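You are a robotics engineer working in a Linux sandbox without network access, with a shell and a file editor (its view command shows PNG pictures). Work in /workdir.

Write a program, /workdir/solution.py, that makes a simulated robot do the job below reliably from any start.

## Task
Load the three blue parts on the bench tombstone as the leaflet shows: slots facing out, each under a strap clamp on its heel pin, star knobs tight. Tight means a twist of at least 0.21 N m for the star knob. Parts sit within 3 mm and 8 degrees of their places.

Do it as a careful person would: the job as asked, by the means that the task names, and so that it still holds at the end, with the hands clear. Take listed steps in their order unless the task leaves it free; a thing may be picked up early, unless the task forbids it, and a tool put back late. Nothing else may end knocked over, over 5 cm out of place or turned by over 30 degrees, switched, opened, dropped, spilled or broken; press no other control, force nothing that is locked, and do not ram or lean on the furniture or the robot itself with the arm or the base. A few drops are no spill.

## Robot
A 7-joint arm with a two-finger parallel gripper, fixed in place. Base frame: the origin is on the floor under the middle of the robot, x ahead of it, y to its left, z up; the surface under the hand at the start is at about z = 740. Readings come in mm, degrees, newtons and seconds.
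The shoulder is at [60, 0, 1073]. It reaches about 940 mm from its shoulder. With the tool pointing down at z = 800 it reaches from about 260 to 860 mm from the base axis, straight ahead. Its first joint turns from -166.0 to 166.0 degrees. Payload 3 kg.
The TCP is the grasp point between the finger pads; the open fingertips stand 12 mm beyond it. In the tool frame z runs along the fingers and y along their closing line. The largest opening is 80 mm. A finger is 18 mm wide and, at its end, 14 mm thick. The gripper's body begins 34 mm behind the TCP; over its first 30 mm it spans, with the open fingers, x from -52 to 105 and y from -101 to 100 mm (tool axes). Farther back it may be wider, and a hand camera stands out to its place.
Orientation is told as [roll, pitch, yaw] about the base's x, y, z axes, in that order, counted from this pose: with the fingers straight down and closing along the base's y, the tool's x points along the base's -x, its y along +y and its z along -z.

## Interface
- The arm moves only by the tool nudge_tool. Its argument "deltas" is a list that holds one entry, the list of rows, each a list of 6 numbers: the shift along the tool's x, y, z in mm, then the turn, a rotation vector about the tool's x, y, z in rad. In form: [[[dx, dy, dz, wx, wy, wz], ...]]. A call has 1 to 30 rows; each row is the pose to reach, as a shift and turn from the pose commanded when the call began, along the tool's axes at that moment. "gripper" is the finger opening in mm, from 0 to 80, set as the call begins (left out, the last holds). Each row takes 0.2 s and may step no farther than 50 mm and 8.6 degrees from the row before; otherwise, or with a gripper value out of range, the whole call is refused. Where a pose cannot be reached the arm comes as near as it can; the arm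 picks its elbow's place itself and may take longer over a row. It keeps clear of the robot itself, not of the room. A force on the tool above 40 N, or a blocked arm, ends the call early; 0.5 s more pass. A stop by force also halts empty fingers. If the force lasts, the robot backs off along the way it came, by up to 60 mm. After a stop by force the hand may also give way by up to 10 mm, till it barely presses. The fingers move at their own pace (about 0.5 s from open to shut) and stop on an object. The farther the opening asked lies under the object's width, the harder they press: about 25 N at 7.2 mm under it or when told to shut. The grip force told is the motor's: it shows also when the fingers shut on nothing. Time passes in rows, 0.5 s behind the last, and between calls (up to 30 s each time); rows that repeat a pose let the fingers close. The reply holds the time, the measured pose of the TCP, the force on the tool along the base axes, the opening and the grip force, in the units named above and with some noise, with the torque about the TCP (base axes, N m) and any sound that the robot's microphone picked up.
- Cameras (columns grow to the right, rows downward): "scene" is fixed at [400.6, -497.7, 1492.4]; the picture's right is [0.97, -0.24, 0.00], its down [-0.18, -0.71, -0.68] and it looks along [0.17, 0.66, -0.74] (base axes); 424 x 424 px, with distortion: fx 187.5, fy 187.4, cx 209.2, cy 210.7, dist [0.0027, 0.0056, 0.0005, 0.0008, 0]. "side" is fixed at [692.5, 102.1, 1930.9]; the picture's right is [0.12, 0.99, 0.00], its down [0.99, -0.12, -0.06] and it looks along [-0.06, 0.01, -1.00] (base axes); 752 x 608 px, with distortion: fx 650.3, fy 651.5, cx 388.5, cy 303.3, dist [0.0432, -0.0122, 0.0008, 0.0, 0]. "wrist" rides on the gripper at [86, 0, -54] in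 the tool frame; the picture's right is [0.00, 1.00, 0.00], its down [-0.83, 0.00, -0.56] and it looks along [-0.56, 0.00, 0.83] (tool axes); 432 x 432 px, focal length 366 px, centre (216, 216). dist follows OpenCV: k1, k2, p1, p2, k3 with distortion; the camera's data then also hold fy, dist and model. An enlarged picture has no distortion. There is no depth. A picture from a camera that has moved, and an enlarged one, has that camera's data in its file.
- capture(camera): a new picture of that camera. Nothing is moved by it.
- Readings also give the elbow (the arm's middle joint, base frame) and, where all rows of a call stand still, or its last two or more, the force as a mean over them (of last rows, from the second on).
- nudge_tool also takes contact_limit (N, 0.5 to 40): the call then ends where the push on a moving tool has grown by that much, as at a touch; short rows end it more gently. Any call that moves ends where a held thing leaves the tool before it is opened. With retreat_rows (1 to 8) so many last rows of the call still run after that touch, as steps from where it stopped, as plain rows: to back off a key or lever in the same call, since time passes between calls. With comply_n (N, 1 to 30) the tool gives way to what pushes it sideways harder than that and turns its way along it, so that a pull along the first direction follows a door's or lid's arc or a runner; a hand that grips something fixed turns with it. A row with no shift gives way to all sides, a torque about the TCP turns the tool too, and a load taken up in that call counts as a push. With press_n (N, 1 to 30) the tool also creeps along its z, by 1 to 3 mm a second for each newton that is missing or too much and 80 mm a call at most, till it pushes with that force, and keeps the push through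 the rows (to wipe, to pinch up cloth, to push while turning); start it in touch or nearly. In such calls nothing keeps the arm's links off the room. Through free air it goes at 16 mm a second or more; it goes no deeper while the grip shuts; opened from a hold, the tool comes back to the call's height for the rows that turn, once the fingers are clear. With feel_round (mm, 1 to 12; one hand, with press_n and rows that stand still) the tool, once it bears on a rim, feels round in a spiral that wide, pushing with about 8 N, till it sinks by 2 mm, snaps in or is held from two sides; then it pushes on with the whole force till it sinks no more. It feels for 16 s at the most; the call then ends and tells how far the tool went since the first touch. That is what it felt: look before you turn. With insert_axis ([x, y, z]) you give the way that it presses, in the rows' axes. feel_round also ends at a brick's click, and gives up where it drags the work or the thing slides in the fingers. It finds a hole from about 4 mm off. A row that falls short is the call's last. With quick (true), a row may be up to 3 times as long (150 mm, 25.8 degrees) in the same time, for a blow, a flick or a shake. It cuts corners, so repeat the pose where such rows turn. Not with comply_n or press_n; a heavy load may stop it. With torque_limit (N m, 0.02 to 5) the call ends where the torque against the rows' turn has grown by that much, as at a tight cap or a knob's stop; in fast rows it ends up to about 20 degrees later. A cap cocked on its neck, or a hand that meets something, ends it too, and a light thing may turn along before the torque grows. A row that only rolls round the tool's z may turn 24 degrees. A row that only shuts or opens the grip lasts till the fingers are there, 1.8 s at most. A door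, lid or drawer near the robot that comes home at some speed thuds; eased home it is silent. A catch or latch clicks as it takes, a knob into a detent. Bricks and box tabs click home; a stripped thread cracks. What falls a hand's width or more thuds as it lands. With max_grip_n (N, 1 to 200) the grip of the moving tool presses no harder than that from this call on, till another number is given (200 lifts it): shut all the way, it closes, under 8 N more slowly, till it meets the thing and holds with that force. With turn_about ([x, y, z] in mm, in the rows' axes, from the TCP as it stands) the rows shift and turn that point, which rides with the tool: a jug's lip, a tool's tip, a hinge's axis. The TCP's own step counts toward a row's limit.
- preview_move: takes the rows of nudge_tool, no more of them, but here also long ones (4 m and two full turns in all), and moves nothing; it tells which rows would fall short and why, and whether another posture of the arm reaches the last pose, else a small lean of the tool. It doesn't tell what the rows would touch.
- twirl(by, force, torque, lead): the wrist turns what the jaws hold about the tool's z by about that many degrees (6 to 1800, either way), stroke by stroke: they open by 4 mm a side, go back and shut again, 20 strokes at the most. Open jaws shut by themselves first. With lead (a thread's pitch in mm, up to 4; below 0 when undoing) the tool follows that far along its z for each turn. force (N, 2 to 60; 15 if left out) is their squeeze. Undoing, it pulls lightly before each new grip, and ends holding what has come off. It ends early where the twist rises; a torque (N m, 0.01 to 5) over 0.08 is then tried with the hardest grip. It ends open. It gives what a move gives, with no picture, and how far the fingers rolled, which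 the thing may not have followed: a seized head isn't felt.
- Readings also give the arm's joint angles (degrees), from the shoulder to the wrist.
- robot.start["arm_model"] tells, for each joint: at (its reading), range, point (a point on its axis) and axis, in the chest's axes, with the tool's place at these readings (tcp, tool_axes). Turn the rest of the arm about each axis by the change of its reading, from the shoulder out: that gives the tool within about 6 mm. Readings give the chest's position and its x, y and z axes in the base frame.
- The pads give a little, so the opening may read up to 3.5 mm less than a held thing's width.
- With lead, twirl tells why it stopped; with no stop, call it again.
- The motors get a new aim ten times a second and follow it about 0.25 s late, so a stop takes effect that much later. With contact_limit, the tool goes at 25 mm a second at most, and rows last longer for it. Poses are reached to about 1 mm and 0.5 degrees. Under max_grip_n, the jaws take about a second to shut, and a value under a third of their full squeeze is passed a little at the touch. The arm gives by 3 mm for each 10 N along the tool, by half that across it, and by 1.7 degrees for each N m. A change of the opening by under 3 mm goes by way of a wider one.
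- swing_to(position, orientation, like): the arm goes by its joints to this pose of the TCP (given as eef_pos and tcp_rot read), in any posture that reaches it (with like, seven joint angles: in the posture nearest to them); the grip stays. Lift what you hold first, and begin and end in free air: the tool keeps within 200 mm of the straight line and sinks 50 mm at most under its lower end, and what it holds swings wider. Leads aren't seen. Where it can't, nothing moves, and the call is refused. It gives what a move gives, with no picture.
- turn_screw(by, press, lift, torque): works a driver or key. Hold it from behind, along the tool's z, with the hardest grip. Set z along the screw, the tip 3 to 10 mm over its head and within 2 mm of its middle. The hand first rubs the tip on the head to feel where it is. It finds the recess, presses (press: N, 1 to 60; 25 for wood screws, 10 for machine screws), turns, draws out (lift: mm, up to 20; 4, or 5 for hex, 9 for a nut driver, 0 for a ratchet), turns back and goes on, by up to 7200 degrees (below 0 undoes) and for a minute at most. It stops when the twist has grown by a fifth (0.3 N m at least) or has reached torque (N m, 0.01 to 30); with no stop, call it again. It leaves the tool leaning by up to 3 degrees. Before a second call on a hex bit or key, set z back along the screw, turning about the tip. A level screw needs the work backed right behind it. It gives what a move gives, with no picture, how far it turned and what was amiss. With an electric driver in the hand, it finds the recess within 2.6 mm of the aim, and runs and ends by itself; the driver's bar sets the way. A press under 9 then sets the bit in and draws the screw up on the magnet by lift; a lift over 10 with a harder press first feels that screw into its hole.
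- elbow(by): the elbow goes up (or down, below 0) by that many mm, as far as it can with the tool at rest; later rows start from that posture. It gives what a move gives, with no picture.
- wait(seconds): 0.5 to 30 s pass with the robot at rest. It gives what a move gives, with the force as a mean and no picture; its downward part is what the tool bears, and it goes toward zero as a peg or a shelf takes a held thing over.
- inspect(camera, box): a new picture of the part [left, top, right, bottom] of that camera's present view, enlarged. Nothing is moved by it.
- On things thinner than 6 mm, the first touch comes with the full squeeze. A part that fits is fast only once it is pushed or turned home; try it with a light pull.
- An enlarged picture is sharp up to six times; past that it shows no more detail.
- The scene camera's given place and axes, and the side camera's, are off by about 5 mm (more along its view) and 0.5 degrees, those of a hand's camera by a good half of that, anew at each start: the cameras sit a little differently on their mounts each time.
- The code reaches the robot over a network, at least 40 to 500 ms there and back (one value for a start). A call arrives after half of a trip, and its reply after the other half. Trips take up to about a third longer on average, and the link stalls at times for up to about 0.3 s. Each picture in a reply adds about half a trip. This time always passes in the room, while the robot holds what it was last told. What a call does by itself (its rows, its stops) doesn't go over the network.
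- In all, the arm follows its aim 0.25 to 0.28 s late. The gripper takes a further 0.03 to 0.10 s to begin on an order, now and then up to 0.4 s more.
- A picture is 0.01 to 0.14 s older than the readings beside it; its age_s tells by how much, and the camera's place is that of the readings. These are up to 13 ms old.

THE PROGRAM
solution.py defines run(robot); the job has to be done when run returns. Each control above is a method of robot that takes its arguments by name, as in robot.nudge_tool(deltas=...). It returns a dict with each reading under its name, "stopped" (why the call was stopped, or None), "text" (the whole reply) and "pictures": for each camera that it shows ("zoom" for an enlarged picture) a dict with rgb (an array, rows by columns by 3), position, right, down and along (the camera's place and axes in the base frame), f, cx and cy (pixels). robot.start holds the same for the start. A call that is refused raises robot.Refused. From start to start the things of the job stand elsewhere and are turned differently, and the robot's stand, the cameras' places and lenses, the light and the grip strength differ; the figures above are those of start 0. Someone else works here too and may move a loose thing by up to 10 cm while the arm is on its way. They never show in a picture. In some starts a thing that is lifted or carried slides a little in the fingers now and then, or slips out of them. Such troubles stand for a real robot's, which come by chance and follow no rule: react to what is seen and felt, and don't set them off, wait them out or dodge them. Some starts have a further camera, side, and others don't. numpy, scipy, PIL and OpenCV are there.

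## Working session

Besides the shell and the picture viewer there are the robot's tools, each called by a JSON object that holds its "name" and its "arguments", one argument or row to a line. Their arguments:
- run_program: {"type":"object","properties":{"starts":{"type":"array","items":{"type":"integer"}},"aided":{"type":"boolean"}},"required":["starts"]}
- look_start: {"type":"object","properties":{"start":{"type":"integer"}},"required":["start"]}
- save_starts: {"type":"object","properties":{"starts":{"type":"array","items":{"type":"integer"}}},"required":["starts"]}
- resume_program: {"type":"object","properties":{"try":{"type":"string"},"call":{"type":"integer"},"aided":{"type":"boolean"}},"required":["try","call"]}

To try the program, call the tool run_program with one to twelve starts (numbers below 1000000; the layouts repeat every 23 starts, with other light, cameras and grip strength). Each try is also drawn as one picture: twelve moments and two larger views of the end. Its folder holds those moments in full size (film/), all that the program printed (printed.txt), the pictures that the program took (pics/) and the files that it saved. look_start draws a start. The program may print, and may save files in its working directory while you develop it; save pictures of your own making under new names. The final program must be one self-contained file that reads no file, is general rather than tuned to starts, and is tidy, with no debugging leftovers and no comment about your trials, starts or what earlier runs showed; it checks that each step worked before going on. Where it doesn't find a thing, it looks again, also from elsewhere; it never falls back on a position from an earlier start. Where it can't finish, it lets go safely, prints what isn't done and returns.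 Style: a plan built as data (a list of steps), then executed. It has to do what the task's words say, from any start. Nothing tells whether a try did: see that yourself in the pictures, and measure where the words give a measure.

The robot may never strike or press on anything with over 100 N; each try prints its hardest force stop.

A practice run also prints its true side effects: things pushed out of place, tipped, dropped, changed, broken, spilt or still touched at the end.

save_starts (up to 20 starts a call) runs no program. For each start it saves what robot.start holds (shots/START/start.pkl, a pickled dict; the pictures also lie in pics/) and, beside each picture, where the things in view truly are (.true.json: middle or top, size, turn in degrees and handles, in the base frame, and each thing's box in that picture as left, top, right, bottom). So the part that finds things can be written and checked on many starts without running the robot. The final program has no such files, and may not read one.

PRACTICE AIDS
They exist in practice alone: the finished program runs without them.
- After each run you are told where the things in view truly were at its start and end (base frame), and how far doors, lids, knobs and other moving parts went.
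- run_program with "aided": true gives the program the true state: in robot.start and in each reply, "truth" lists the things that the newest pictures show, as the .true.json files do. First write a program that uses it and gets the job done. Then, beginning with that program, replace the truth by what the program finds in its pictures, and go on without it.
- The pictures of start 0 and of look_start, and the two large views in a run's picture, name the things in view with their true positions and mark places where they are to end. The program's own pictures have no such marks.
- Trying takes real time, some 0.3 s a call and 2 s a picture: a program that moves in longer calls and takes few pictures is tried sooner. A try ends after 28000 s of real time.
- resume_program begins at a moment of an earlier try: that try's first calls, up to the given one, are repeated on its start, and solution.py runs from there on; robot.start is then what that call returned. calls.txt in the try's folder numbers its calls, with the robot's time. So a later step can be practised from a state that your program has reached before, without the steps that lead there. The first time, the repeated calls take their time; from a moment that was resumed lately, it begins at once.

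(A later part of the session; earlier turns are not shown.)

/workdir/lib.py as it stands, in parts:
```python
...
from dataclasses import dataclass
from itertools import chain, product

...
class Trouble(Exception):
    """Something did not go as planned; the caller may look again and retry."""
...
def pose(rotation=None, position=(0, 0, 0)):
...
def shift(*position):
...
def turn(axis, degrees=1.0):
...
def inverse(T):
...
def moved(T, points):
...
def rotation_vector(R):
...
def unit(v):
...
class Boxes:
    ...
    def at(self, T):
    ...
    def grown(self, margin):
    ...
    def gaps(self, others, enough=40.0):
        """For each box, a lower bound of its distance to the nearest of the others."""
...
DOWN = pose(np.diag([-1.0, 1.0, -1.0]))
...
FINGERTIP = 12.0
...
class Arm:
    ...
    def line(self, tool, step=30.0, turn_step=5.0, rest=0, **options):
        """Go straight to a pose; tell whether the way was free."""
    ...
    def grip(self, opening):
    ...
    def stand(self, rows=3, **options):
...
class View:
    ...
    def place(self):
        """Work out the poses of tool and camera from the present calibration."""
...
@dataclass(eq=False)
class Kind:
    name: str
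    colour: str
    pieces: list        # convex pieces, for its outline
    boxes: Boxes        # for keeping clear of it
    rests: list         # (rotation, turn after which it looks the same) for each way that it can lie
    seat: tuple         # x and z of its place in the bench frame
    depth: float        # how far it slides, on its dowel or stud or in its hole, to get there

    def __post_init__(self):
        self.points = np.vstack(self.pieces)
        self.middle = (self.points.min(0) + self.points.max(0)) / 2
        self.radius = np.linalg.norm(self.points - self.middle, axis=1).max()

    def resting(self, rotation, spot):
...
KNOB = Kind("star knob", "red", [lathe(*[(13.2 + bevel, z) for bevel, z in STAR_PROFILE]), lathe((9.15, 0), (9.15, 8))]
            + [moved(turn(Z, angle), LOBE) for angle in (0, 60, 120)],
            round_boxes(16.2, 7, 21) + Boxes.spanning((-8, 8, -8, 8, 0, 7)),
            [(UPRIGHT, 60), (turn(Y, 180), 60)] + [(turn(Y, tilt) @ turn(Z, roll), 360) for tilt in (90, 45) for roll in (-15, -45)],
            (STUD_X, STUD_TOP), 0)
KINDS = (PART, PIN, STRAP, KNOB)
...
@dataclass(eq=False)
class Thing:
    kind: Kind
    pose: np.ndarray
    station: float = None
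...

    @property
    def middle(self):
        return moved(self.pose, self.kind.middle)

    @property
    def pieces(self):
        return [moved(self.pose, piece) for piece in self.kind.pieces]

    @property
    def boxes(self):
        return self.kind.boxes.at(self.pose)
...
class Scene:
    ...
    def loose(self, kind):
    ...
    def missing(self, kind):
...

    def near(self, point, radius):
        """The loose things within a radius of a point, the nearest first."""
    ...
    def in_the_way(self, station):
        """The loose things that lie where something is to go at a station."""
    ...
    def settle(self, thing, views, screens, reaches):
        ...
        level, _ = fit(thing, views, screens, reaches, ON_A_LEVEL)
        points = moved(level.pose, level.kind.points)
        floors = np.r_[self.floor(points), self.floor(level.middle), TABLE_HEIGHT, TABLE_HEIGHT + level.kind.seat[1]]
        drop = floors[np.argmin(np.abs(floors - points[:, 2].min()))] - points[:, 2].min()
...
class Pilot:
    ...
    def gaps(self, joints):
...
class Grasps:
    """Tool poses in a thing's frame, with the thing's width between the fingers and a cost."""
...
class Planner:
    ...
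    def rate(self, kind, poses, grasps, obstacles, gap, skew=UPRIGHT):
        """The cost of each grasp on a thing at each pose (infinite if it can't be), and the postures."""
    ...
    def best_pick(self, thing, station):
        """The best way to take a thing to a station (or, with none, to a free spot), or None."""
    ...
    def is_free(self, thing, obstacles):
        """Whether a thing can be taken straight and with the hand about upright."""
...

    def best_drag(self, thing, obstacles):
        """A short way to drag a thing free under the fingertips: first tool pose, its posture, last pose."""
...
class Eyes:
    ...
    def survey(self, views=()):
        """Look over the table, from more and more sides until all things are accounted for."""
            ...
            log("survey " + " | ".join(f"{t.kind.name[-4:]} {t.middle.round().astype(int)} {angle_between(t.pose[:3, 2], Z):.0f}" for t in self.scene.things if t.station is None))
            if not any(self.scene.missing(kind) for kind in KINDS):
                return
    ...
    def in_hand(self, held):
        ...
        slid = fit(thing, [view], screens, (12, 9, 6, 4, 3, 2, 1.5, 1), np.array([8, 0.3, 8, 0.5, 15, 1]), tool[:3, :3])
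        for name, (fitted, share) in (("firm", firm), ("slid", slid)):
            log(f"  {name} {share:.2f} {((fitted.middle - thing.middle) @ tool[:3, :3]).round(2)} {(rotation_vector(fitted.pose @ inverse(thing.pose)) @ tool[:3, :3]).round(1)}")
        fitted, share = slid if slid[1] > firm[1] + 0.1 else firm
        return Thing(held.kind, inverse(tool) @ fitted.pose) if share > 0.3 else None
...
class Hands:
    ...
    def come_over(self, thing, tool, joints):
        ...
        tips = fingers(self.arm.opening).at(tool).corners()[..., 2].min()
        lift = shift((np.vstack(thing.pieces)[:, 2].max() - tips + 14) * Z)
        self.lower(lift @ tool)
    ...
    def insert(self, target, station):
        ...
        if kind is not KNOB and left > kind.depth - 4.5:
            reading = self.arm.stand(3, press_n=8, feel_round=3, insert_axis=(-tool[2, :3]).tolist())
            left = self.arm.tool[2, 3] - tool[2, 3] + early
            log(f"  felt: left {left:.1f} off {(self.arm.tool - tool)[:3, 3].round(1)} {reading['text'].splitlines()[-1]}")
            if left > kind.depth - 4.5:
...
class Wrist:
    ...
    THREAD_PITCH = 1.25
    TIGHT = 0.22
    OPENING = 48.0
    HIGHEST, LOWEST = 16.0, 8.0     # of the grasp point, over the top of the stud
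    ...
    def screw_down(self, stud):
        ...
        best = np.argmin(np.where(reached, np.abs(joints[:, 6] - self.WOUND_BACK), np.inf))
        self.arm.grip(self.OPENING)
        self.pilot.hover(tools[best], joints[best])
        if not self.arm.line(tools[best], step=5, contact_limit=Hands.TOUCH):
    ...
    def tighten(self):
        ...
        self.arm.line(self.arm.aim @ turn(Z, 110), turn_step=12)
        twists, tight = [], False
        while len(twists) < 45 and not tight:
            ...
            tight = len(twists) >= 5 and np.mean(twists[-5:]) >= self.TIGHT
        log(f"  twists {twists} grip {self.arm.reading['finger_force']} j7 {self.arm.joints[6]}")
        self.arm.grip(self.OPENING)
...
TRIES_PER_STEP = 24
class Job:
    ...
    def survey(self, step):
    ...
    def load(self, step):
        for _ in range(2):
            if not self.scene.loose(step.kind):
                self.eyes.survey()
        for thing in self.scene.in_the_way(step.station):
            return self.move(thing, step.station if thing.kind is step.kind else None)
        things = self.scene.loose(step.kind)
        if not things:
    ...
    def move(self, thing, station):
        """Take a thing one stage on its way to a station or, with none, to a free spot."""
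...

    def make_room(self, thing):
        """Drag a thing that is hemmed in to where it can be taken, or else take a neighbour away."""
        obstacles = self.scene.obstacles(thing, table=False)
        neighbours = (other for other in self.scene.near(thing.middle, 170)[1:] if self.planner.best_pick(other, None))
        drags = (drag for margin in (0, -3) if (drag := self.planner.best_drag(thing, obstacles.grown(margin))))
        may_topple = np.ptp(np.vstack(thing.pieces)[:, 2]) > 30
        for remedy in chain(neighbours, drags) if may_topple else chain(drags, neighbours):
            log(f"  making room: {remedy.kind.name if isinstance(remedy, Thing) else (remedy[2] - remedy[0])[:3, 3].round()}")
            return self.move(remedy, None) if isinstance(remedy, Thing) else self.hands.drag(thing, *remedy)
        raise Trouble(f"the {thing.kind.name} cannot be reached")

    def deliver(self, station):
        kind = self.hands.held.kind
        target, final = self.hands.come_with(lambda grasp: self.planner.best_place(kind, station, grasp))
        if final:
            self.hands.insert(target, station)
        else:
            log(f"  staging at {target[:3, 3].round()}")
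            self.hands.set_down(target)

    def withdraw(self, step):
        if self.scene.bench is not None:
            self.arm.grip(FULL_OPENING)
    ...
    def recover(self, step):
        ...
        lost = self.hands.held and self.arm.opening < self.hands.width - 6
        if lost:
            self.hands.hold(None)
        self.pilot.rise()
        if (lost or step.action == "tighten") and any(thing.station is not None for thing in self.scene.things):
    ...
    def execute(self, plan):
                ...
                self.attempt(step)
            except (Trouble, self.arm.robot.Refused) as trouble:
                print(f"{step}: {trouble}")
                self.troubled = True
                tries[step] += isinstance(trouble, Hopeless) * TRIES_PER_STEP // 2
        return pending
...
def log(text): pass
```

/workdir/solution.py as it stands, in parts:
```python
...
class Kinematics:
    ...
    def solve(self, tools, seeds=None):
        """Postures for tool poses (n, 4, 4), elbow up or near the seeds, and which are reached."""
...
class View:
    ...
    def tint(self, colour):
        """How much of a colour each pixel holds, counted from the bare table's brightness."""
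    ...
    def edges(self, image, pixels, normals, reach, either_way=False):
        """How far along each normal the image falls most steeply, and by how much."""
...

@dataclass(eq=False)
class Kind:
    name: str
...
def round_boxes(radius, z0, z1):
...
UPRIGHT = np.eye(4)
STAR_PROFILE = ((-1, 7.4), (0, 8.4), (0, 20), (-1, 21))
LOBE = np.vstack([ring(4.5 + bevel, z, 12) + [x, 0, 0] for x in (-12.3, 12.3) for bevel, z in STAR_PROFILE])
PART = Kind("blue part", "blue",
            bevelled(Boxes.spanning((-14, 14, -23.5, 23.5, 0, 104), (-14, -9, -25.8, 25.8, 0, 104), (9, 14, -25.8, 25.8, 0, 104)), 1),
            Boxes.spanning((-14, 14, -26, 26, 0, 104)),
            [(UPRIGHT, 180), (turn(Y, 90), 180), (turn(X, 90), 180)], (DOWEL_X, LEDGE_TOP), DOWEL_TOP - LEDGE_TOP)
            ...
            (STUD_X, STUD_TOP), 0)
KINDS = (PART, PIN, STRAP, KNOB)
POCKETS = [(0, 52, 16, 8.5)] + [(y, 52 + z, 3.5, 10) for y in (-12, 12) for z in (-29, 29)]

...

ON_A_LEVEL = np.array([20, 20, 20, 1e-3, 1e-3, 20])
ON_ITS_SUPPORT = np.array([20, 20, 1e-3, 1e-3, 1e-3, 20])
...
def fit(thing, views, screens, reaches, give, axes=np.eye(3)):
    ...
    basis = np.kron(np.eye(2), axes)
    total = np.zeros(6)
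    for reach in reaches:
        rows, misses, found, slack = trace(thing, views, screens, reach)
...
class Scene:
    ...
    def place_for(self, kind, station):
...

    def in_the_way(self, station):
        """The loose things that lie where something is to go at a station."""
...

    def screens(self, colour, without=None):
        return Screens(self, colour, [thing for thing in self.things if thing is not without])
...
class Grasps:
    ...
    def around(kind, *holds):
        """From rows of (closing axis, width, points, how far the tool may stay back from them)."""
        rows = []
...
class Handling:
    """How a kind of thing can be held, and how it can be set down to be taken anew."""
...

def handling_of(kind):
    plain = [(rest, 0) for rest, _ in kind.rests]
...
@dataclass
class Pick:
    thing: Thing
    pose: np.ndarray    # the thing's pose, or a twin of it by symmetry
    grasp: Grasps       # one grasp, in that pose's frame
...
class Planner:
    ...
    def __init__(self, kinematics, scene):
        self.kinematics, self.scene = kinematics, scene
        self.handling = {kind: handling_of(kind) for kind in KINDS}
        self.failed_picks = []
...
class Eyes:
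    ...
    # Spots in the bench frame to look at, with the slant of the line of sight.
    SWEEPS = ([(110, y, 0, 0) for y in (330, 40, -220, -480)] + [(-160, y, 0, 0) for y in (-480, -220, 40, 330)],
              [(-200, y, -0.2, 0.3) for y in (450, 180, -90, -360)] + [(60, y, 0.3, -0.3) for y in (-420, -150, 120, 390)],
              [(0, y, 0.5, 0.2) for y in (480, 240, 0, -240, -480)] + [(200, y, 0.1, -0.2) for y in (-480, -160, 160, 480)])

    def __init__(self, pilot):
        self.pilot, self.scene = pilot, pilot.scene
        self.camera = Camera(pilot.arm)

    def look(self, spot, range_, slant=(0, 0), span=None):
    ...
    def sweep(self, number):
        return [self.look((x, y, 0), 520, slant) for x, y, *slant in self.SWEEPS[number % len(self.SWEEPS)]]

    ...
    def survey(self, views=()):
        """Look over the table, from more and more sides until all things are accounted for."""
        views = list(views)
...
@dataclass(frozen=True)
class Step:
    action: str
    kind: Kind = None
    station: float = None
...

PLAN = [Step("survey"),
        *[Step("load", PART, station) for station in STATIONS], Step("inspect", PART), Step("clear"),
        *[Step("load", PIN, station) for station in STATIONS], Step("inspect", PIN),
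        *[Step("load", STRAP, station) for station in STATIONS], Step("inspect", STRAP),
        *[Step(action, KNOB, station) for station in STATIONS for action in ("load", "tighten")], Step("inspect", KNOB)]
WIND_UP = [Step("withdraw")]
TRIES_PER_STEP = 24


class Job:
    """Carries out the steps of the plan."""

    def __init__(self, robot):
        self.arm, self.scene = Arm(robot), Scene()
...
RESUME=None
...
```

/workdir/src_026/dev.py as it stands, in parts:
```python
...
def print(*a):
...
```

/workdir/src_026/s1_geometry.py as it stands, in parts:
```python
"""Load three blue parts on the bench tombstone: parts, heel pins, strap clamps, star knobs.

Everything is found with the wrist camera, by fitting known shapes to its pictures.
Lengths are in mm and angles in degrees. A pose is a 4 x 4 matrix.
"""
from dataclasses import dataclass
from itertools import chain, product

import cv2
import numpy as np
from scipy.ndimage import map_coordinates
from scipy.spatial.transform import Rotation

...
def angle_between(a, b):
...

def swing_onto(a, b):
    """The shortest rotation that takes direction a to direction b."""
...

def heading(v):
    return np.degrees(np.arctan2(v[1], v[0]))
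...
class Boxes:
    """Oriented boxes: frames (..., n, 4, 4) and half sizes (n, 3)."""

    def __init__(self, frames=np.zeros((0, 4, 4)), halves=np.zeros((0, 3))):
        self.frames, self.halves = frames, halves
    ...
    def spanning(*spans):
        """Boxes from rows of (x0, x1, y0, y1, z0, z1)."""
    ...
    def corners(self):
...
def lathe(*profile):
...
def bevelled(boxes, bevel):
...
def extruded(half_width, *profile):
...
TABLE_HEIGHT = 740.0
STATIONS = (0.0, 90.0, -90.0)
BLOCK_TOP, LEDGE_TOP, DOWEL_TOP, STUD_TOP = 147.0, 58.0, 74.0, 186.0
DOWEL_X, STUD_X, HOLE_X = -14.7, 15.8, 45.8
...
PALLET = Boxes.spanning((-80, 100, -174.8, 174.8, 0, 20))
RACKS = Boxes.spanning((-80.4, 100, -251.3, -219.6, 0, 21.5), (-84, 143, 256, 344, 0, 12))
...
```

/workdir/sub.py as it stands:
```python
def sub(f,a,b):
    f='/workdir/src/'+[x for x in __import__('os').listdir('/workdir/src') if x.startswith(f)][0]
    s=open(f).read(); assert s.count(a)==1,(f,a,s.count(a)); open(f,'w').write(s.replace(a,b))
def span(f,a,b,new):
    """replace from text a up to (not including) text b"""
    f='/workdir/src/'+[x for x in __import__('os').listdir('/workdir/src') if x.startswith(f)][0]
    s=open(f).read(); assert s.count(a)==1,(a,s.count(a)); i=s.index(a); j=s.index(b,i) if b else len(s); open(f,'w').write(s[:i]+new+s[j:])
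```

```bash
cd /workdir && grep -h "^bench" runs/02[456]*/log.txt | awk '{print $(NF-2), $NF}' | sort -k2 | tr '\n' ';'; echo; for d in runs/026*; do echo "$d surveys $(grep -c '^survey [a-z ]' $d/log.txt) $(grep -c doubt $d/log.txt) confirm-min $(grep '^  confirm 0' $d/log.txt | awk '{print $2}' | sort | head -3 | tr '\n' ' ') unseen $(grep -c 'not in sight' $d/log.txt) inspect-min $(grep -E '^  (blue part|heel pin|strap clamp|star knob) -?[0-9]' $d/log.txt | awk '{print $4,$2}' | sort | head -2 | tr '\n' ' ') grip $(grep twists $d/log.txt | head -1 | sed 's/.*grip//')"; done; grep -h twists runs/026*/log.txt | sed 's/, /,/g; s/j7.*//; s/  twists//' | tr '\n' ';'; awk 'length>120' src/s[1-8]* | grep -v "log(" | wc -l; awk 'length>130' src/s[1-8]* | grep -v "log(" | wc -l; python3 -m pyflakes --version; python3 -m pycodestyle --version
```

```text
0.91 0.54;0.93 0.56;0.92 0.58;0.89 0.60;0.92 0.61;0.88 0.62;0.89 0.62;0.90 0.62;0.91 0.62;0.91 0.62;0.91 0.62;0.91 0.62;0.92 0.62;0.90 0.63;0.90 0.63;0.91 0.63;0.92 0.63;0.90 0.64;0.92 0.65;0.92 0.65;
runs/026_start1 surveys 1 0 confirm-min 0.00 0.62 0.76  unseen 2 inspect-min 0.66 clamp 0.69 clamp  grip  20.8 j7 5.9
runs/026_start14 surveys 1 0 confirm-min 0.76 0.88 0.89  unseen 1 inspect-min 0.69 clamp 0.70 clamp  grip  42.6 j7 11.8
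runs/026_start15 surveys 1 0 confirm-min 0.00 0.69 0.82  unseen 1 inspect-min 0.62 clamp 0.67 clamp  grip  41.4 j7 12.5
runs/026_start17 surveys 2 0 confirm-min 0.76 0.81 0.83  unseen 0 inspect-min 0.63 knob 0.67 clamp  grip  23.3 j7 16.2
runs/026_start19 surveys 3 0 confirm-min 0.87 0.90 0.92  unseen 4 inspect-min 0.62 clamp 0.65 clamp  grip  36.8 j7 13.4
runs/026_start20 surveys 1 0 confirm-min 0.75 0.77 0.81  unseen 2 inspect-min 0.66 clamp 0.66 clamp  grip  40.2 j7 13.2
runs/026_start22 surveys 2 0 confirm-min 0.75 0.82 0.84  unseen 0 inspect-min 0.62 clamp 0.65 clamp  grip  27.6 j7 7.6
runs/026_start7 surveys 2 0 confirm-min 0.68 0.71 0.72  unseen 2 inspect-min 0.63 clamp 0.66 clamp  grip  21.9 j7 15.9
 [0.15,0.08,0.24,0.49,0.36] grip 20.8 ; [0.24,0.26,0.3,0.21,0.18] grip 21.9 ; [0.48,0.41,0.42,0.35,0.33] grip 21.6 ; [0.39,0.25,0.26,0.19,0.0,0.28,0.46] grip 42.6 ; [0.58,0.38,0.55,0.49,0.38] grip 43.1 ; [0.16,0.48,0.59,0.74,0.62] grip 42.2 ; [0.25,0.16,0.24,0.39,0.52] grip 41.4 ; [0.57,0.42,0.5,0.47,0.49] grip 41.6 ; [0.05,0.05,0.34,0.57,0.67] grip 41.1 ; [0.17,0.16,0.09,0.02,0.23,0.42,0.39] grip 23.3 ; [0.26,0.35,0.22,0.28,0.25] grip 25.4 ; [0.22,0.44,0.26,0.33,0.34] grip 25.0 ; [0.14,0.3,0.42,0.59,0.46] grip 36.8 ; [0.47,0.32,0.37,0.44,0.37] grip 37.5 ; [0.22,0.23,0.1,0.3,0.37] grip 37.8 ; [0.16,0.19,0.29,0.46,0.7] grip 40.2 ; [0.74,0.66,0.42,0.42,0.5] grip 41.8 ; [0.02,0.27,0.57,0.65,0.68] grip 40.1 ; [0.26,0.33,0.2,0.22,0.11] grip 27.6 ; [0.3,0.48,0.4,0.32,0.27] grip 27.0 ; [0.03,0.08,0.05,0.03,0.2,0.34,0.41,0.41] grip 26.9 ; [0.08,-0.08,0.04,0.23,0.37,0.38,0.23] grip 21.9 ; [0.21,0.15,0.08,0.15,0.12,0.09,0.02,0.03,0.21,0.41,0.35,0.37] grip 22.4 ; [0.29,0.44,0.29,0.28,0.34] grip 23.2 ;24
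7
python3.13: No module named pyflakes
python3.13: No module named pycodestyle
```

```bash
cd /workdir && export OMP_NUM_THREADS=1 OPENBLAS_NUM_THREADS=1 && python3 - <<'E'
from sub import *
sub('s1','from itertools import chain, product','from itertools import product')
# planner: drags
span('s6','    def best_drag(self, thing, obstacles):',None,'''    def best_drag(self, thing):
        """A short way to drag a thing free, by its middle or else by its near end, or None."""
        obstacles = self.scene.obstacles(thing, table=False)
        top = thing.points[thing.points[:, 2] > thing.top - 0.5]
        middle = np.r_[thing.middle[:2], thing.top]
        nearest = top[np.argmin(np.linalg.norm(top - self.kinematics.shoulder, axis=1))]
        for spot, margin in ((middle, 0), (middle, -3), (nearest + 8 * unit(middle - nearest), 0)):
            drag = self.drag_by(thing, spot, obstacles.grown(margin))
            if drag:
                return drag
        return None

    def presses(self, thing, spot, obstacles):
        """The ways to press the shut fingertips on a spot of a thing: flat, or leaning on one edge."""
        ways = [(0, -7), (0, 0), (0, 7)] + [(lean, -9 * np.sign(lean)) for lean in (-25, -15, -7, 7, 15, 25, 40, 52)]
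        tools, costs = [], []
        for (lean, aside), yaw in product(ways, range(0, 360, 10)):
            frame = pose(self.scene.bench[:3, :3], spot) @ turn(Z, yaw) @ turn(Y, lean) @ DOWN
            tools.append(frame @ shift(-aside, 0, -FINGERTIP))
            costs.append(0.05 * abs(aside))
        presses = Grasps(inverse(thing.pose) @ np.array(tools), np.zeros(len(tools)), np.array(costs))
        return presses[np.isfinite(self.rate(thing.kind, thing.pose[None], presses, obstacles, 0)[0][0])]

    def drag_by(self, thing, spot, obstacles):
        """The shortest drag by a spot that frees a thing: first tool pose, its posture and last pose; or None."""
        presses, middle = self.presses(thing, spot, obstacles), thing.middle
        if not len(presses.costs):
            return None
        room = min(thing.boxes.gaps(obstacles).min() - 0.5, 3)
        twists = (0,) if thing.kind is KNOB else (0, -20, 20, -35, 35, -50, 50)
        for length, twist, bearing in product((25, 50, 75, 100, 130, 160, 200, 240), twists, range(0, 360, 10)):
            way = moved(turn(Z, bearing), length * X)
            path = np.array([shift(middle + share * way) @ turn(Z, share * twist) @ shift(-middle) @ thing.pose
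                             for share in np.linspace(0, 1, 4 + length // 20)])
            if thing.kind.boxes.at(path).gaps(obstacles, 5).min() < room:
                continue
            if not self.is_free(Thing(thing.kind, path[-1]), obstacles.grown(4)):
                continue
            costs, postures = self.rate(thing.kind, path, presses, obstacles, 0)
            costs = np.where(np.abs(np.diff(postures, axis=0)).max((0, 2)) < 45, costs.max(0), np.inf)
            if np.isfinite(costs.min()):
                best = np.argmin(costs)
                return path[0] @ presses.frames[best], postures[0, best], path[-1] @ presses.frames[best]
        return None
''')
sub('s4','''    @property
    def pieces(self):''','''    @property
    def points(self):
        return moved(self.pose, self.kind.points)

    @property
    def top(self):
        return self.points[:, 2].max()

    @property
    def pieces(self):''')
sub('s4','''class Thing:
    kind: Kind''','''class Thing:
    """One loose or loaded thing; a loaded one has a station."""
    kind: Kind''')
sub('s4','''class Kind:
    name: str''','''class Kind:
    """The shape of one kind of thing, and where on the tombstone it belongs."""
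    name: str''')
sub('s4','points = moved(level.pose, level.kind.points)\n','points = level.points\n')
sub('s8','lift = shift((np.vstack(thing.pieces)[:, 2].max() - tips + 14) * Z)','lift = shift((thing.top - tips + 14) * Z)')
span('s8','    def make_room(self, thing):','    def deliver','''    def make_room(self, thing):
        """Make a thing that is hemmed in or too far away fit to be taken."""
        may_topple = np.ptp(thing.points[:, 2]) > 30
        remedies = (self.move_neighbour, self.drag_free) if may_topple else (self.drag_free, self.move_neighbour)
        if not any(remedy(thing) for remedy in remedies):
            raise Trouble(f"the {thing.kind.name} cannot be reached")

    def drag_free(self, thing):
        drag = self.planner.best_drag(thing)
        if drag:
            log(f"  dragging {thing.kind.name} by {(drag[2] - drag[0])[:3, 3].round()}")
            self.hands.drag(thing, *drag)
        return drag is not None

    def move_neighbour(self, thing):
        for other in self.scene.near(thing.middle, 170)[1:]:
            if self.planner.best_pick(other, None):
                self.move(other, None)
                return True
        return False

''')
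sub('s8','''        for _ in range(2):
            if not self.scene.loose(step.kind):
                self.eyes.survey()
        for thing in self.scene.in_the_way(step.station):
            return self.move(thing, step.station if thing.kind is step.kind else None)
''','''        """Bring the easiest thing of a kind towards a station, after whatever lies in its place."""
        for thing in self.scene.in_the_way(step.station):
            return self.move(thing, step.station if thing.kind is step.kind else None)
''')
sub('s8','''        if lost:
            self.eyes.survey()
''','''        if step.action != "survey" and not self.hands.held and not self.scene.is_complete():
            self.eyes.survey()
''')
sub('s4','''    def near(self, point, radius):''','''    def is_complete(self):
        return not any(self.missing(kind) for kind in KINDS)

    def near(self, point, radius):''')
sub('s7','if not any(self.scene.missing(kind) for kind in KINDS):','if self.scene.is_complete():')
sub('s8','''            except (Trouble, self.arm.robot.Refused) as trouble:
''','''            except Exception as trouble:
                log(repr(trouble) if isinstance(trouble, Trouble) else "CRASH " + __import__("traceback").format_exc())
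''')
sub('s8','isinstance(trouble, Hopeless) * TRIES_PER_STEP // 2','isinstance(trouble, Hopeless) * TRIES_PER_STEP // 4')
span('s8','        twists, tight = [], False','        log(f"  twists','''        twists, borne = [], 0.0
        while len(twists) < 45 and borne < self.AMPLY_TIGHT:
            self.arm.line(self.arm.aim @ turn(Z, 2))
            twists.append(self.arm.reading["wrist_torque"][2])
            borne = max(borne, sum(twists[-5:]) / 5)
''')
sub('s8','''        self.arm.grip(self.OPENING)
        return tight''','''        self.arm.grip(self.OPENING)
        return borne >= self.TIGHT''')
sub('s8','    TIGHT = 0.22\n','    TIGHT, AMPLY_TIGHT = 0.22, 0.28     # N m, as the mean of five readings\n')
sub('s8','''            reading = self.arm.stand(3, press_n=8''','''            self.arm.stand(3, press_n=8''')
sub('s8',"{reading['text'].splitlines()[-1]}","{self.arm.reading['text'].splitlines()[-1]}")
sub('s7','''        for name, (fitted, share) in (("firm", firm), ("slid", slid)):
            log(f"  {name} {share:.2f} {((fitted.middle - thing.middle) @ tool[:3, :3]).round(2)} {(rotation_vector(fitted.pose @ inverse(thing.pose)) @ tool[:3, :3]).round(1)}")
''','''        log("\\n".join(f"  {name} {share:.2f} {((fitted.middle - thing.middle) @ tool[:3, :3]).round(2)} {(rotation_vector(fitted.pose @ inverse(thing.pose)) @ tool[:3, :3]).round(1)}" for name, (fitted, share) in (("firm", firm), ("slid", slid))))
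''')
sub('s8','''                log(repr(trouble) if isinstance(trouble, Trouble) else "CRASH " + __import__("traceback").format_exc())''','''                log("" if isinstance(trouble, Trouble) else "CRASH " + __import__("traceback").format_exc())''')
E
cat > build.py <<'E'
import sys,glob,os,re
# build.py [dev|final] [extra files...];  RESUME="dir call" in the environment resumes a dev run
parts=sorted(glob.glob('/workdir/src/s[0-9]_*.py'))
s=''.join(open(p).read() for p in parts)
open('/workdir/lib.py','w').write(s+'\ndef log(text): pass\n')
clean=''.join(l for l in s.splitlines(True) if not re.match(r'\s*log\(',l))
compile(clean,'final','exec'); open('/workdir/final_preview.py','w').write(clean)
for p in sys.argv[2:]: s+='\n\n'+open(p).read()
if len(sys.argv)>1 and sys.argv[1]=='dev':
    r=os.environ.get('RESUME','').split()
    s+=f'\nRESUME={(r[0],int(r[1])) if r else None}\n'+open('/workdir/src/dev.py').read()
    open('/workdir/solution.py','w').write(s)
if len(sys.argv)>1 and sys.argv[1]=='final': open('/workdir/solution.py','w').write(clean)
E
sed -i "s/    _logf.write(text + '\\\\n'); _logf.flush()/    _logf.write(text and text + '\\\\n'); _logf.flush()/" src/dev.py; grep -n "_logf.write" src/dev.py
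python3 build.py final && grep -n "" final_preview.py | awk -F: '{n=$1; sub(/^[0-9]+:/,""); if(length>120) print n": "$0}' && cat > unused.py <<'E'
import ast,re,collections
src=open('final_preview.py').read(); t=ast.parse(src)
words=collections.Counter(re.findall(r'[A-Za-z_]\w*',src))
defs=[n.name for n in ast.walk(t) if isinstance(n,(ast.FunctionDef,ast.ClassDef))]+[n.id for n in ast.walk(t) if isinstance(n,ast.Name) and isinstance(n.ctx,ast.Store)]+[n.attr for n in ast.walk(t) if isinstance(n,ast.Attribute) and isinstance(n.ctx,ast.Store)]
loads=collections.Counter([n.id for n in ast.walk(t) if isinstance(n,ast.Name) and isinstance(n.ctx,ast.Load)]+[n.attr for n in ast.walk(t) if isinstance(n,ast.Attribute) and isinstance(n.ctx,ast.Load)])
print('never loaded:',sorted({d for d in defs if not loads[d] and not d.startswith('__')}))
for f in ast.walk(t):
    if isinstance(f,ast.FunctionDef):
        st={n.id for n in ast.walk(f) if isinstance(n,ast.Name) and isinstance(n.ctx,ast.Store)}|{a.arg for a in f.args.args}
        ld={n.id for n in ast.walk(f) if isinstance(n,ast.Name) and isinstance(n.ctx,ast.Load)}
        u=st-ld-{'_','self'}
        if u: print(f.name,u)
E
python3 unused.py
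```

```text
8:    _logf.write(text and text + '\n'); _logf.flush()
223: LEAFLET_DRAWINGS = ([(35, 105, -195, -57, 1.0), (30, 70, -42, 91, 1.0), (70, 110, -15, 70, 1.0), (30, 80, 110, 192, 0.5),
240:     WRIST_BALLS = np.array([(-16, 0, 51), (18, 0, 51), (50, 0, 51), (82, 0, 50), (85, 50, 42), (85, 100, 38), (75, 150, 38),
299:         bridge = (points[:, 5] + points[:, 6] - axes[:, 6] * np.sum((points[:, 6] - points[:, 5]) * axes[:, 6], 1)[:, None]) / 2
449:         miss, height = self.edges(self.tint(colour) if colour == "dark" else np.clip(purity, 0, 1.1), pixels, normals, reach)
547:         self.misreadings.append(np.r_[expected[:3, 3] - view.told[:3, 3], rotation_vector(expected @ inverse(view.told))])
598:     discs = [(HOLE_X, y, BLOCK_TOP, 5.7, 20) for y in STATIONS] + [(-50.2, y, 40.9, 5.3, 10) for y in (-135, -45, 45, 135)]
704:             bevelled(Boxes.spanning((-14, 14, -23.5, 23.5, 0, 104), (-14, -9, -25.8, 25.8, 0, 104), (9, 14, -25.8, 25.8, 0, 104)), 1),
707: PIN = Kind("heel pin", "gold", [lathe((7.7, 16), (8.9, 17.2), (8.9, 32.7), (7.6, 34)), lathe((3.6, 0), (4.9, 1.3), (4.9, 16))],
717:             [(UPRIGHT, 60), (turn(Y, 180), 60)] + [(turn(Y, tilt) @ turn(Z, roll), 360) for tilt in (90, 45) for roll in (-15, -45)],
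796:             change = np.linalg.solve(weighted @ rows + np.diag(2 / give ** 2), weighted @ misses - 2 * total / give ** 2)
811:     pockets = np.any([(np.abs(across - y) < width) & (np.abs(along - z) < height) for y, z, width, height in POCKETS], 0)
835:             self.ground += list((PALLET + RACKS + Boxes.spanning((-36, 0, -135, 135, 38, BLOCK_TOP))).at(scene.bench).corners())
919:             apart = [min([angle_between(view.eye - point, other.eye - point) for other in chosen] + [35]) for view in views]
1161:         return Handling(Grasps.around(kind, (Y, 17.8, head, (0, 4.5, 7)), (Y, 17.8, aside, (0,)), (Z, 34, [(0, 0, 17, 1)], (5,))),
1172:                     plain[:4] + [(turn(Y, lying) @ turn(Z, roll), tilt) for lying, tilt in ((0, 23), (90, 16)) for roll in (-15, -45)])
1223:             costs[chosen] += np.where(reached & (room > 4), 0.05 * np.maximum(15 - slack, 0) + 0.1 * np.maximum(20 - room, 0), np.inf)
1233:         costs, postures = self.rate(kind, poses, grasps, self.scene.obstacles(table=False).grown(margin), self.RELEASE_GAP)
1248:         return spots[np.argmax(np.minimum(room, 160) + 0.5 * np.minimum(edge, 170) - 0.4 * np.maximum(np.abs(reach - 530) - 50, 0))]
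1382:               [(-200, y, -0.2, 0.3) for y in (450, 180, -90, -360)] + [(60, y, 0.3, -0.3) for y in (-420, -150, 120, 390)],
1383:               [(0, y, 0.5, 0.2) for y in (480, 240, 0, -240, -480)] + [(200, y, 0.1, -0.2) for y in (-480, -160, 160, 480)])
1714:         where = "" if self.station is None else f" at the {dict(zip(STATIONS, ('middle', 'left', 'right')))[self.station]} station"
1763:         full = sum((kind.boxes.at(self.scene.place_for(kind, station)) for kind in KINDS for station in STATIONS), fixed)
never loaded: ['_', 'run', 'swing_onto', 'withdraw']
```

```bash
cd /workdir && export OMP_NUM_THREADS=1 OPENBLAS_NUM_THREADS=1 && python3 - <<'E'
from sub import *
s=open('src/s1_geometry.py').read(); i=s.index('def swing_onto'); j=s.index('def heading')
open('devlib.py','w').write(s[i:j]); span('s1','def swing_onto','def heading','')
b=open('build.py').read().replace("""s+'\\ndef log(text): pass\\n')""","""s+'\\ndef log(text): pass\\n'+open('/workdir/devlib.py').read())"""); open('build.py','w').write(b)
span('s1','LEAFLET_DRAWINGS = (',None,'''# Its large drawings: from and to along x, from and to along y, darkness.
LEAFLET_DRAWINGS = [(35, 105, -195, -57, 1.0), (30, 70, -42, 91, 1.0), (70, 110, -15, 70, 1.0),
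                    (30, 80, 110, 192, 0.5), (117, 141, 104, 128, 1.0),
                    *[(164, 210, y - 42, y + 42, 0.5) for y in (-150, -50, 50, 150)]]
''')
sub('s2','''(85, 50, 42), (85, 100, 38), (75, 150, 38),
                            (40, 200''','''(85, 50, 42), (85, 100, 38),
                            (75, 150, 38), (40, 200''')
sub('s2','''        bridge = (points[:, 5] + points[:, 6] - axes[:, 6] * np.sum((points[:, 6] - points[:, 5]) * axes[:, 6], 1)[:, None]) / 2
''','''        offset = points[:, 6] - points[:, 5]
        bridge = points[:, 5] + (offset - axes[:, 6] * np.sum(offset * axes[:, 6], 1, keepdims=True)) / 2
''')
sub('s3','''        miss, height = self.edges(self.tint(colour) if colour == "dark" else np.clip(purity, 0, 1.1), pixels, normals, reach)
''','''        image = self.tint(colour) if colour == "dark" else np.clip(purity, 0, 1.1)
        miss, height = self.edges(image, pixels, normals, reach)
''')
sub('s3','''        self.misreadings.append(np.r_[expected[:3, 3] - view.told[:3, 3], rotation_vector(expected @ inverse(view.told))])
''','''        self.misreadings.append(np.r_[(expected - view.told)[:3, 3], rotation_vector(expected @ inverse(view.told))])
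''')
sub('s3','''    discs = [(HOLE_X, y, BLOCK_TOP, 5.7, 20) for y in STATIONS] + [(-50.2, y, 40.9, 5.3, 10) for y in (-135, -45, 45, 135)]
    for x, y, z, radius, count in discs:''','''    holes = [(HOLE_X, y, BLOCK_TOP, 5.7, 20) for y in STATIONS]
    screw_heads = [(-50.2, y, 40.9, 5.3, 10) for y in (-135, -45, 45, 135)]
    for x, y, z, radius, count in holes + screw_heads:''')
span('s4','PART = Kind("blue part"','KINDS = (PART','''PART = Kind(name="blue part", colour="blue",
            pieces=bevelled(Boxes.spanning((-14, 14, -23.5, 23.5, 0, 104), (-14, -9, -25.8, 25.8, 0, 104),
                                           (9, 14, -25.8, 25.8, 0, 104)), 1),
            boxes=Boxes.spanning((-14, 14, -26, 26, 0, 104)),
            rests=[(UPRIGHT, 180), (turn(Y, 90), 180), (turn(X, 90), 180)],
            seat=(DOWEL_X, LEDGE_TOP), depth=DOWEL_TOP - LEDGE_TOP)
PIN = Kind(name="heel pin", colour="gold",
           pieces=[lathe((7.7, 16), (8.9, 17.2), (8.9, 32.7), (7.6, 34)), lathe((3.6, 0), (4.9, 1.3), (4.9, 16))],
           boxes=round_boxes(9, 16, 34) + Boxes.spanning((-4.5, 4.5, -4.5, 4.5, 0, 16)),
           rests=[(UPRIGHT, 1), (turn(Y, 180), 1), (turn(Y, 90), 360)],
           seat=(HOLE_X, BLOCK_TOP - 16), depth=16)
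STRAP = Kind(name="strap clamp", colour="dark",
             pieces=[extruded(12.7, (-40, 0), (-40, 6.7), (-16, 16), (41.5, 16), (41.5, 0))],
             boxes=Boxes.spanning((-40, 42, -13, 13, 0, 16)),
             rests=[(rest, 360) for rest in (UPRIGHT, turn(X, 180), turn(X, 90), turn(X, -90), turn(Y, 90))],
             seat=(STUD_X, STUD_TOP - 24), depth=24)
KNOB = Kind(name="star knob", colour="red",
            pieces=[lathe(*[(13.2 + bevel, z) for bevel, z in STAR_PROFILE]), lathe((9.15, 0), (9.15, 8)),
                    *[moved(turn(Z, angle), LOBE) for angle in (0, 60, 120)]],
            boxes=round_boxes(16.2, 7, 21) + Boxes.spanning((-8, 8, -8, 8, 0, 7)),
            rests=[(UPRIGHT, 60), (turn(Y, 180), 60),
                   *[(turn(Y, tilt) @ turn(Z, roll), 360) for tilt in (90, 45) for roll in (-15, -45)]],
            seat=(STUD_X, STUD_TOP), depth=0)
''')
sub('s4','''POCKETS = [(0, 52''','''# The slots in a part's face: middle and half size, along its y and z.
POCKETS = [(0, 52''')
sub('s4','''ON_A_LEVEL = np''','''# How far a fit may shift a thing along x, y, z and turn it about them.
ON_A_LEVEL = np''')
sub('s4','''            change = np.linalg.solve(weighted @ rows + np.diag(2 / give ** 2), weighted @ misses - 2 * total / give ** 2)
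''','''            change = np.linalg.solve(weighted @ rows + np.diag(stiffness), weighted @ misses - stiffness * total)
''')
sub('s4','''    total = np.zeros(6)
''','''    stiffness, total = 2 / give ** 2, np.zeros(6)
''')
sub('s4','''np.any([(np.abs(across - y) < width) & (np.abs(along - z) < height) for y, z, width, height in POCKETS], 0)''','''np.any([(abs(across - y) < width) & (abs(along - z) < height) for y, z, width, height in POCKETS], 0)''')
sub('s4','''            self.ground += list((PALLET + RACKS + Boxes.spanning((-36, 0, -135, 135, 38, BLOCK_TOP))).at(scene.bench).corners())
''','''            dark = PALLET + RACKS + Boxes.spanning((-36, 0, -135, 135, 38, BLOCK_TOP))
            self.ground += list(dark.at(scene.bench).corners())
''')
sub('s4','''            apart = [min([angle_between(view.eye - point, other.eye - point) for other in chosen] + [35]) for view in views]
''','''            apart = [min([angle_between(view.eye - point, other.eye - point) for other in chosen] + [35])
                     for view in views]
''')
span('s6','def handling_of(kind):','@dataclass\nclass Pick','''def part_handling():
    points = [(0, 0, 52 + z, 0.15 * (abs(z) > 40)) for z in (-43, -34, -22, 0, 22, 34, 43)]
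    rests = [rest for rest, _ in PART.rests] + [turn(Y, -90), turn(X, -90), turn(X, 180)]
    return Handling(grasps=Grasps.around(PART, (Y, 52, points, (0, 4)), (X, 28, points, (0, 10))),
                    symmetries=np.array([UPRIGHT, shift(0, 0, 104) @ turn(X, 180)]),
                    stagings=[(rest, 0) for rest in rests])


def pin_handling():
    head = (Y, 17.8, [(0, 0, 25, 0), (0, 0, 20, 0.5)], (0, 4.5, 7))
    off_middle = (Y, 17.8, [(x, 0, 27, 0.8) for x in (-7.5, 7.5)], (0,))
    lengthwise = (Z, 34, [(0, 0, 17, 1)], (5,))
    return Handling(grasps=Grasps.around(PIN, head, off_middle, lengthwise),
                    symmetries=np.array([turn(Z, angle) for angle in range(0, 360, 10)]),
                    stagings=[(rest, 0) for rest, _ in PIN.rests] + [(turn(Y, 90), 25)])


def strap_handling():
    flanks = [(x, 0, 8, 0) for x in (-10, 2, 16, 30)] + [(-24, 0, 6, 0.5)]
    return Handling(grasps=Grasps.around(STRAP, (Y, 26, flanks, (0, 6.5, 9.5)), (Z, 15, flanks[:4], (0, 4))),
                    symmetries=UPRIGHT[None],
                    stagings=[(rest, 0) for rest, _ in STRAP.rests] + [(UPRIGHT, 15), (UPRIGHT, -15)])


def knob_handling():
    across = [(moved(turn(Z, angle), Y), width, [(0, 0, 15.5, cost), (0, 0, 4.5, cost + 0.5)], (0, 3))
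              for angle, width, cost in ((0, 32, 0.3), (15, 31, 0), (30, 32, 0.3), (45, 31, 0))]
    lengthwise = (Z, 21, [(0, 0, 10.5, 1)], (0, 4))
    tilted = [(turn(Y, lying) @ turn(Z, roll), tilt) for lying, tilt in ((0, 23), (90, 16)) for roll in (-15, -45)]
    return Handling(grasps=Grasps.around(KNOB, *across, lengthwise),
                    symmetries=np.array([turn(Z, angle) for angle in range(0, 360, 60)]),
                    stagings=[(rest, 0) for rest, _ in KNOB.rests[:4]] + tilted)


''')
sub('s6','{kind: handling_of(kind) for kind in KINDS}','{PART: part_handling(), PIN: pin_handling(), STRAP: strap_handling(), KNOB: knob_handling()}')
sub('s6','''        """From rows of (closing axis, width, points, how far the tool may stay back from them)."""''','''        """From rows of (closing axis, width, points with a cost each, how far the tool may stay back from them)."""''')
sub('s6','''            costs[chosen] += np.where(reached & (room > 4), 0.05 * np.maximum(15 - slack, 0) + 0.1 * np.maximum(20 - room, 0), np.inf)
''','''            strain = 0.05 * np.maximum(15 - slack, 0) + 0.1 * np.maximum(20 - room, 0)
            costs[chosen] += np.where(reached & (room > 4), strain, np.inf)
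''')
sub('s6','''        costs, postures = self.rate(kind, poses, grasps, self.scene.obstacles(table=False).grown(margin), self.RELEASE_GAP)
''','''        obstacles = self.scene.obstacles(table=False).grown(margin)
        costs, postures = self.rate(kind, poses, grasps, obstacles, self.RELEASE_GAP)
''')
sub('s6','''        return spots[np.argmax(np.minimum(room, 160) + 0.5 * np.minimum(edge, 170) - 0.4 * np.maximum(np.abs(reach - 530) - 50, 0))]
''','''        strain = np.maximum(np.abs(reach - 530) - 50, 0)
        return spots[np.argmax(np.minimum(room, 160) + 0.5 * np.minimum(edge, 170) - 0.4 * strain)]
''')
sub('s6','''class Pick:
''','''class Pick:
    """One way to take a thing."""
''')
span('s7','    SWEEPS = (','    def __init__','''    SWEEPS = ([(110, y, 0, 0) for y in (330, 40, -220, -480)]
              + [(-160, y, 0, 0) for y in (-480, -220, 40, 330)],
              [(-200, y, -0.2, 0.3) for y in (450, 180, -90, -360)]
              + [(60, y, 0.3, -0.3) for y in (-420, -150, 120, 390)],
              [(0, y, 0.5, 0.2) for y in (480, 240, 0, -240, -480)]
              + [(200, y, 0.1, -0.2) for y in (-480, -160, 160, 480)])

''')
sub('s7','self.SWEEPS[number % len(self.SWEEPS)]','self.SWEEPS[number]')
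sub('s7','''all things are accounted for."""''','''all things are accounted for, and last from close by."""''')
sub('s8','''        where = "" if self.station is None else f" at the {dict(zip(STATIONS, ('middle', 'left', 'right')))[self.station]} station"
''','''        where = "" if self.station is None else f" at the {STATION_NAMES[self.station]} station"
''')
sub('s1','''STATIONS = (0.0, 90.0, -90.0)
''','''STATION_NAMES = {0.0: "middle", 90.0: "left", -90.0: "right"}    # by their y
STATIONS = tuple(STATION_NAMES)
''')
sub('s8','''        full = sum((kind.boxes.at(self.scene.place_for(kind, station)) for kind in KINDS for station in STATIONS), fixed)
''','''        full = sum(map(self.scene.room_for, STATIONS), fixed)
''')
span('s4','    def in_the_way(self, station):','    def screens(','''    def room_for(self, station):
        """The room that a fully loaded station takes."""
        return sum((kind.boxes.at(self.place_for(kind, station)) for kind in KINDS), Boxes())

    def in_the_way(self, station):
        """The loose things that lie where something is to go at a station."""
        room = self.room_for(station)
        return [thing for thing in self.things if thing.station is None and thing.boxes.gaps(room).min() < 12]

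''')
span('s8','PLAN = [Step("survey"),','WIND_UP','''PLAN = [
    Step("survey"),
    *[Step("load", PART, station) for station in STATIONS],
    Step("inspect", PART),
    Step("clear"),
    *[Step("load", PIN, station) for station in STATIONS],
    Step("inspect", PIN),
    *[Step("load", STRAP, station) for station in STATIONS],
    Step("inspect", STRAP),
    *[Step(action, KNOB, station) for station in STATIONS for action in ("load", "tighten")],
    Step("inspect", KNOB),
]
''')
sub('s8','''class Step:
''','''class Step:
    """One line of the plan; its action names a method of Job."""
''')
span('s1','"""Load three blue parts','from dataclasses','''"""Load three blue parts on the bench tombstone: parts, heel pins, strap clamps, star knobs.

PLAN, near the end of this file, lists the steps, and Job carries them out with the help of
  Eyes     which finds everything with the wrist camera, by fitting known shapes to its pictures,
  Planner  which chooses grasps, regrasps and drags,
  Pilot    which finds ways through free air,
  Hands    which takes things and fits them, and
  Wrist    which tightens the knobs.

Lengths are in mm and angles in degrees. A pose is a 4 x 4 matrix.
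"""
''')
E
python3 build.py final && grep -n "" final_preview.py | awk -F: '{n=$1; sub(/^[0-9]+:/,""); if(length>120) print n": "$0}'; python3 unused.py; wc -l solution.py; timeout 500 python3 t30.py 119 112 291 295 111 | cut -c1-200
```

```text
never loaded: ['_', 'run', 'withdraw']
1919 solution.py
119 L9  knob rest 3 [114. -97.] r659 13s ok drag75 [15>15 t90>90] [45>22 t90>23] [0>0 t0>0]
112 L4  part rest 1 [ 37. 583.] r934 1s FAIL the blue part cannot be reached 
291 L1  part rest 2 [233. 188.] r923 3s FAIL the blue part cannot be reached [0>0 t0>180]
295 L4  part rest 2 [260. 206.] r907 24s ok [8>8 t0>180] [30>60 t90>0] [8>8 t0>0] drag48 [15>75 t90>0] [8>8 t0>0]
111 L10  part rest 2 [225. 393.] r958 9s FAIL the blue part cannot be reached [8>8 t0>180] [0>0 t0>0] [7>8 t0>0]
```

```bash
cd /workdir
python3 build.py dev
```

```text
(no output)
```

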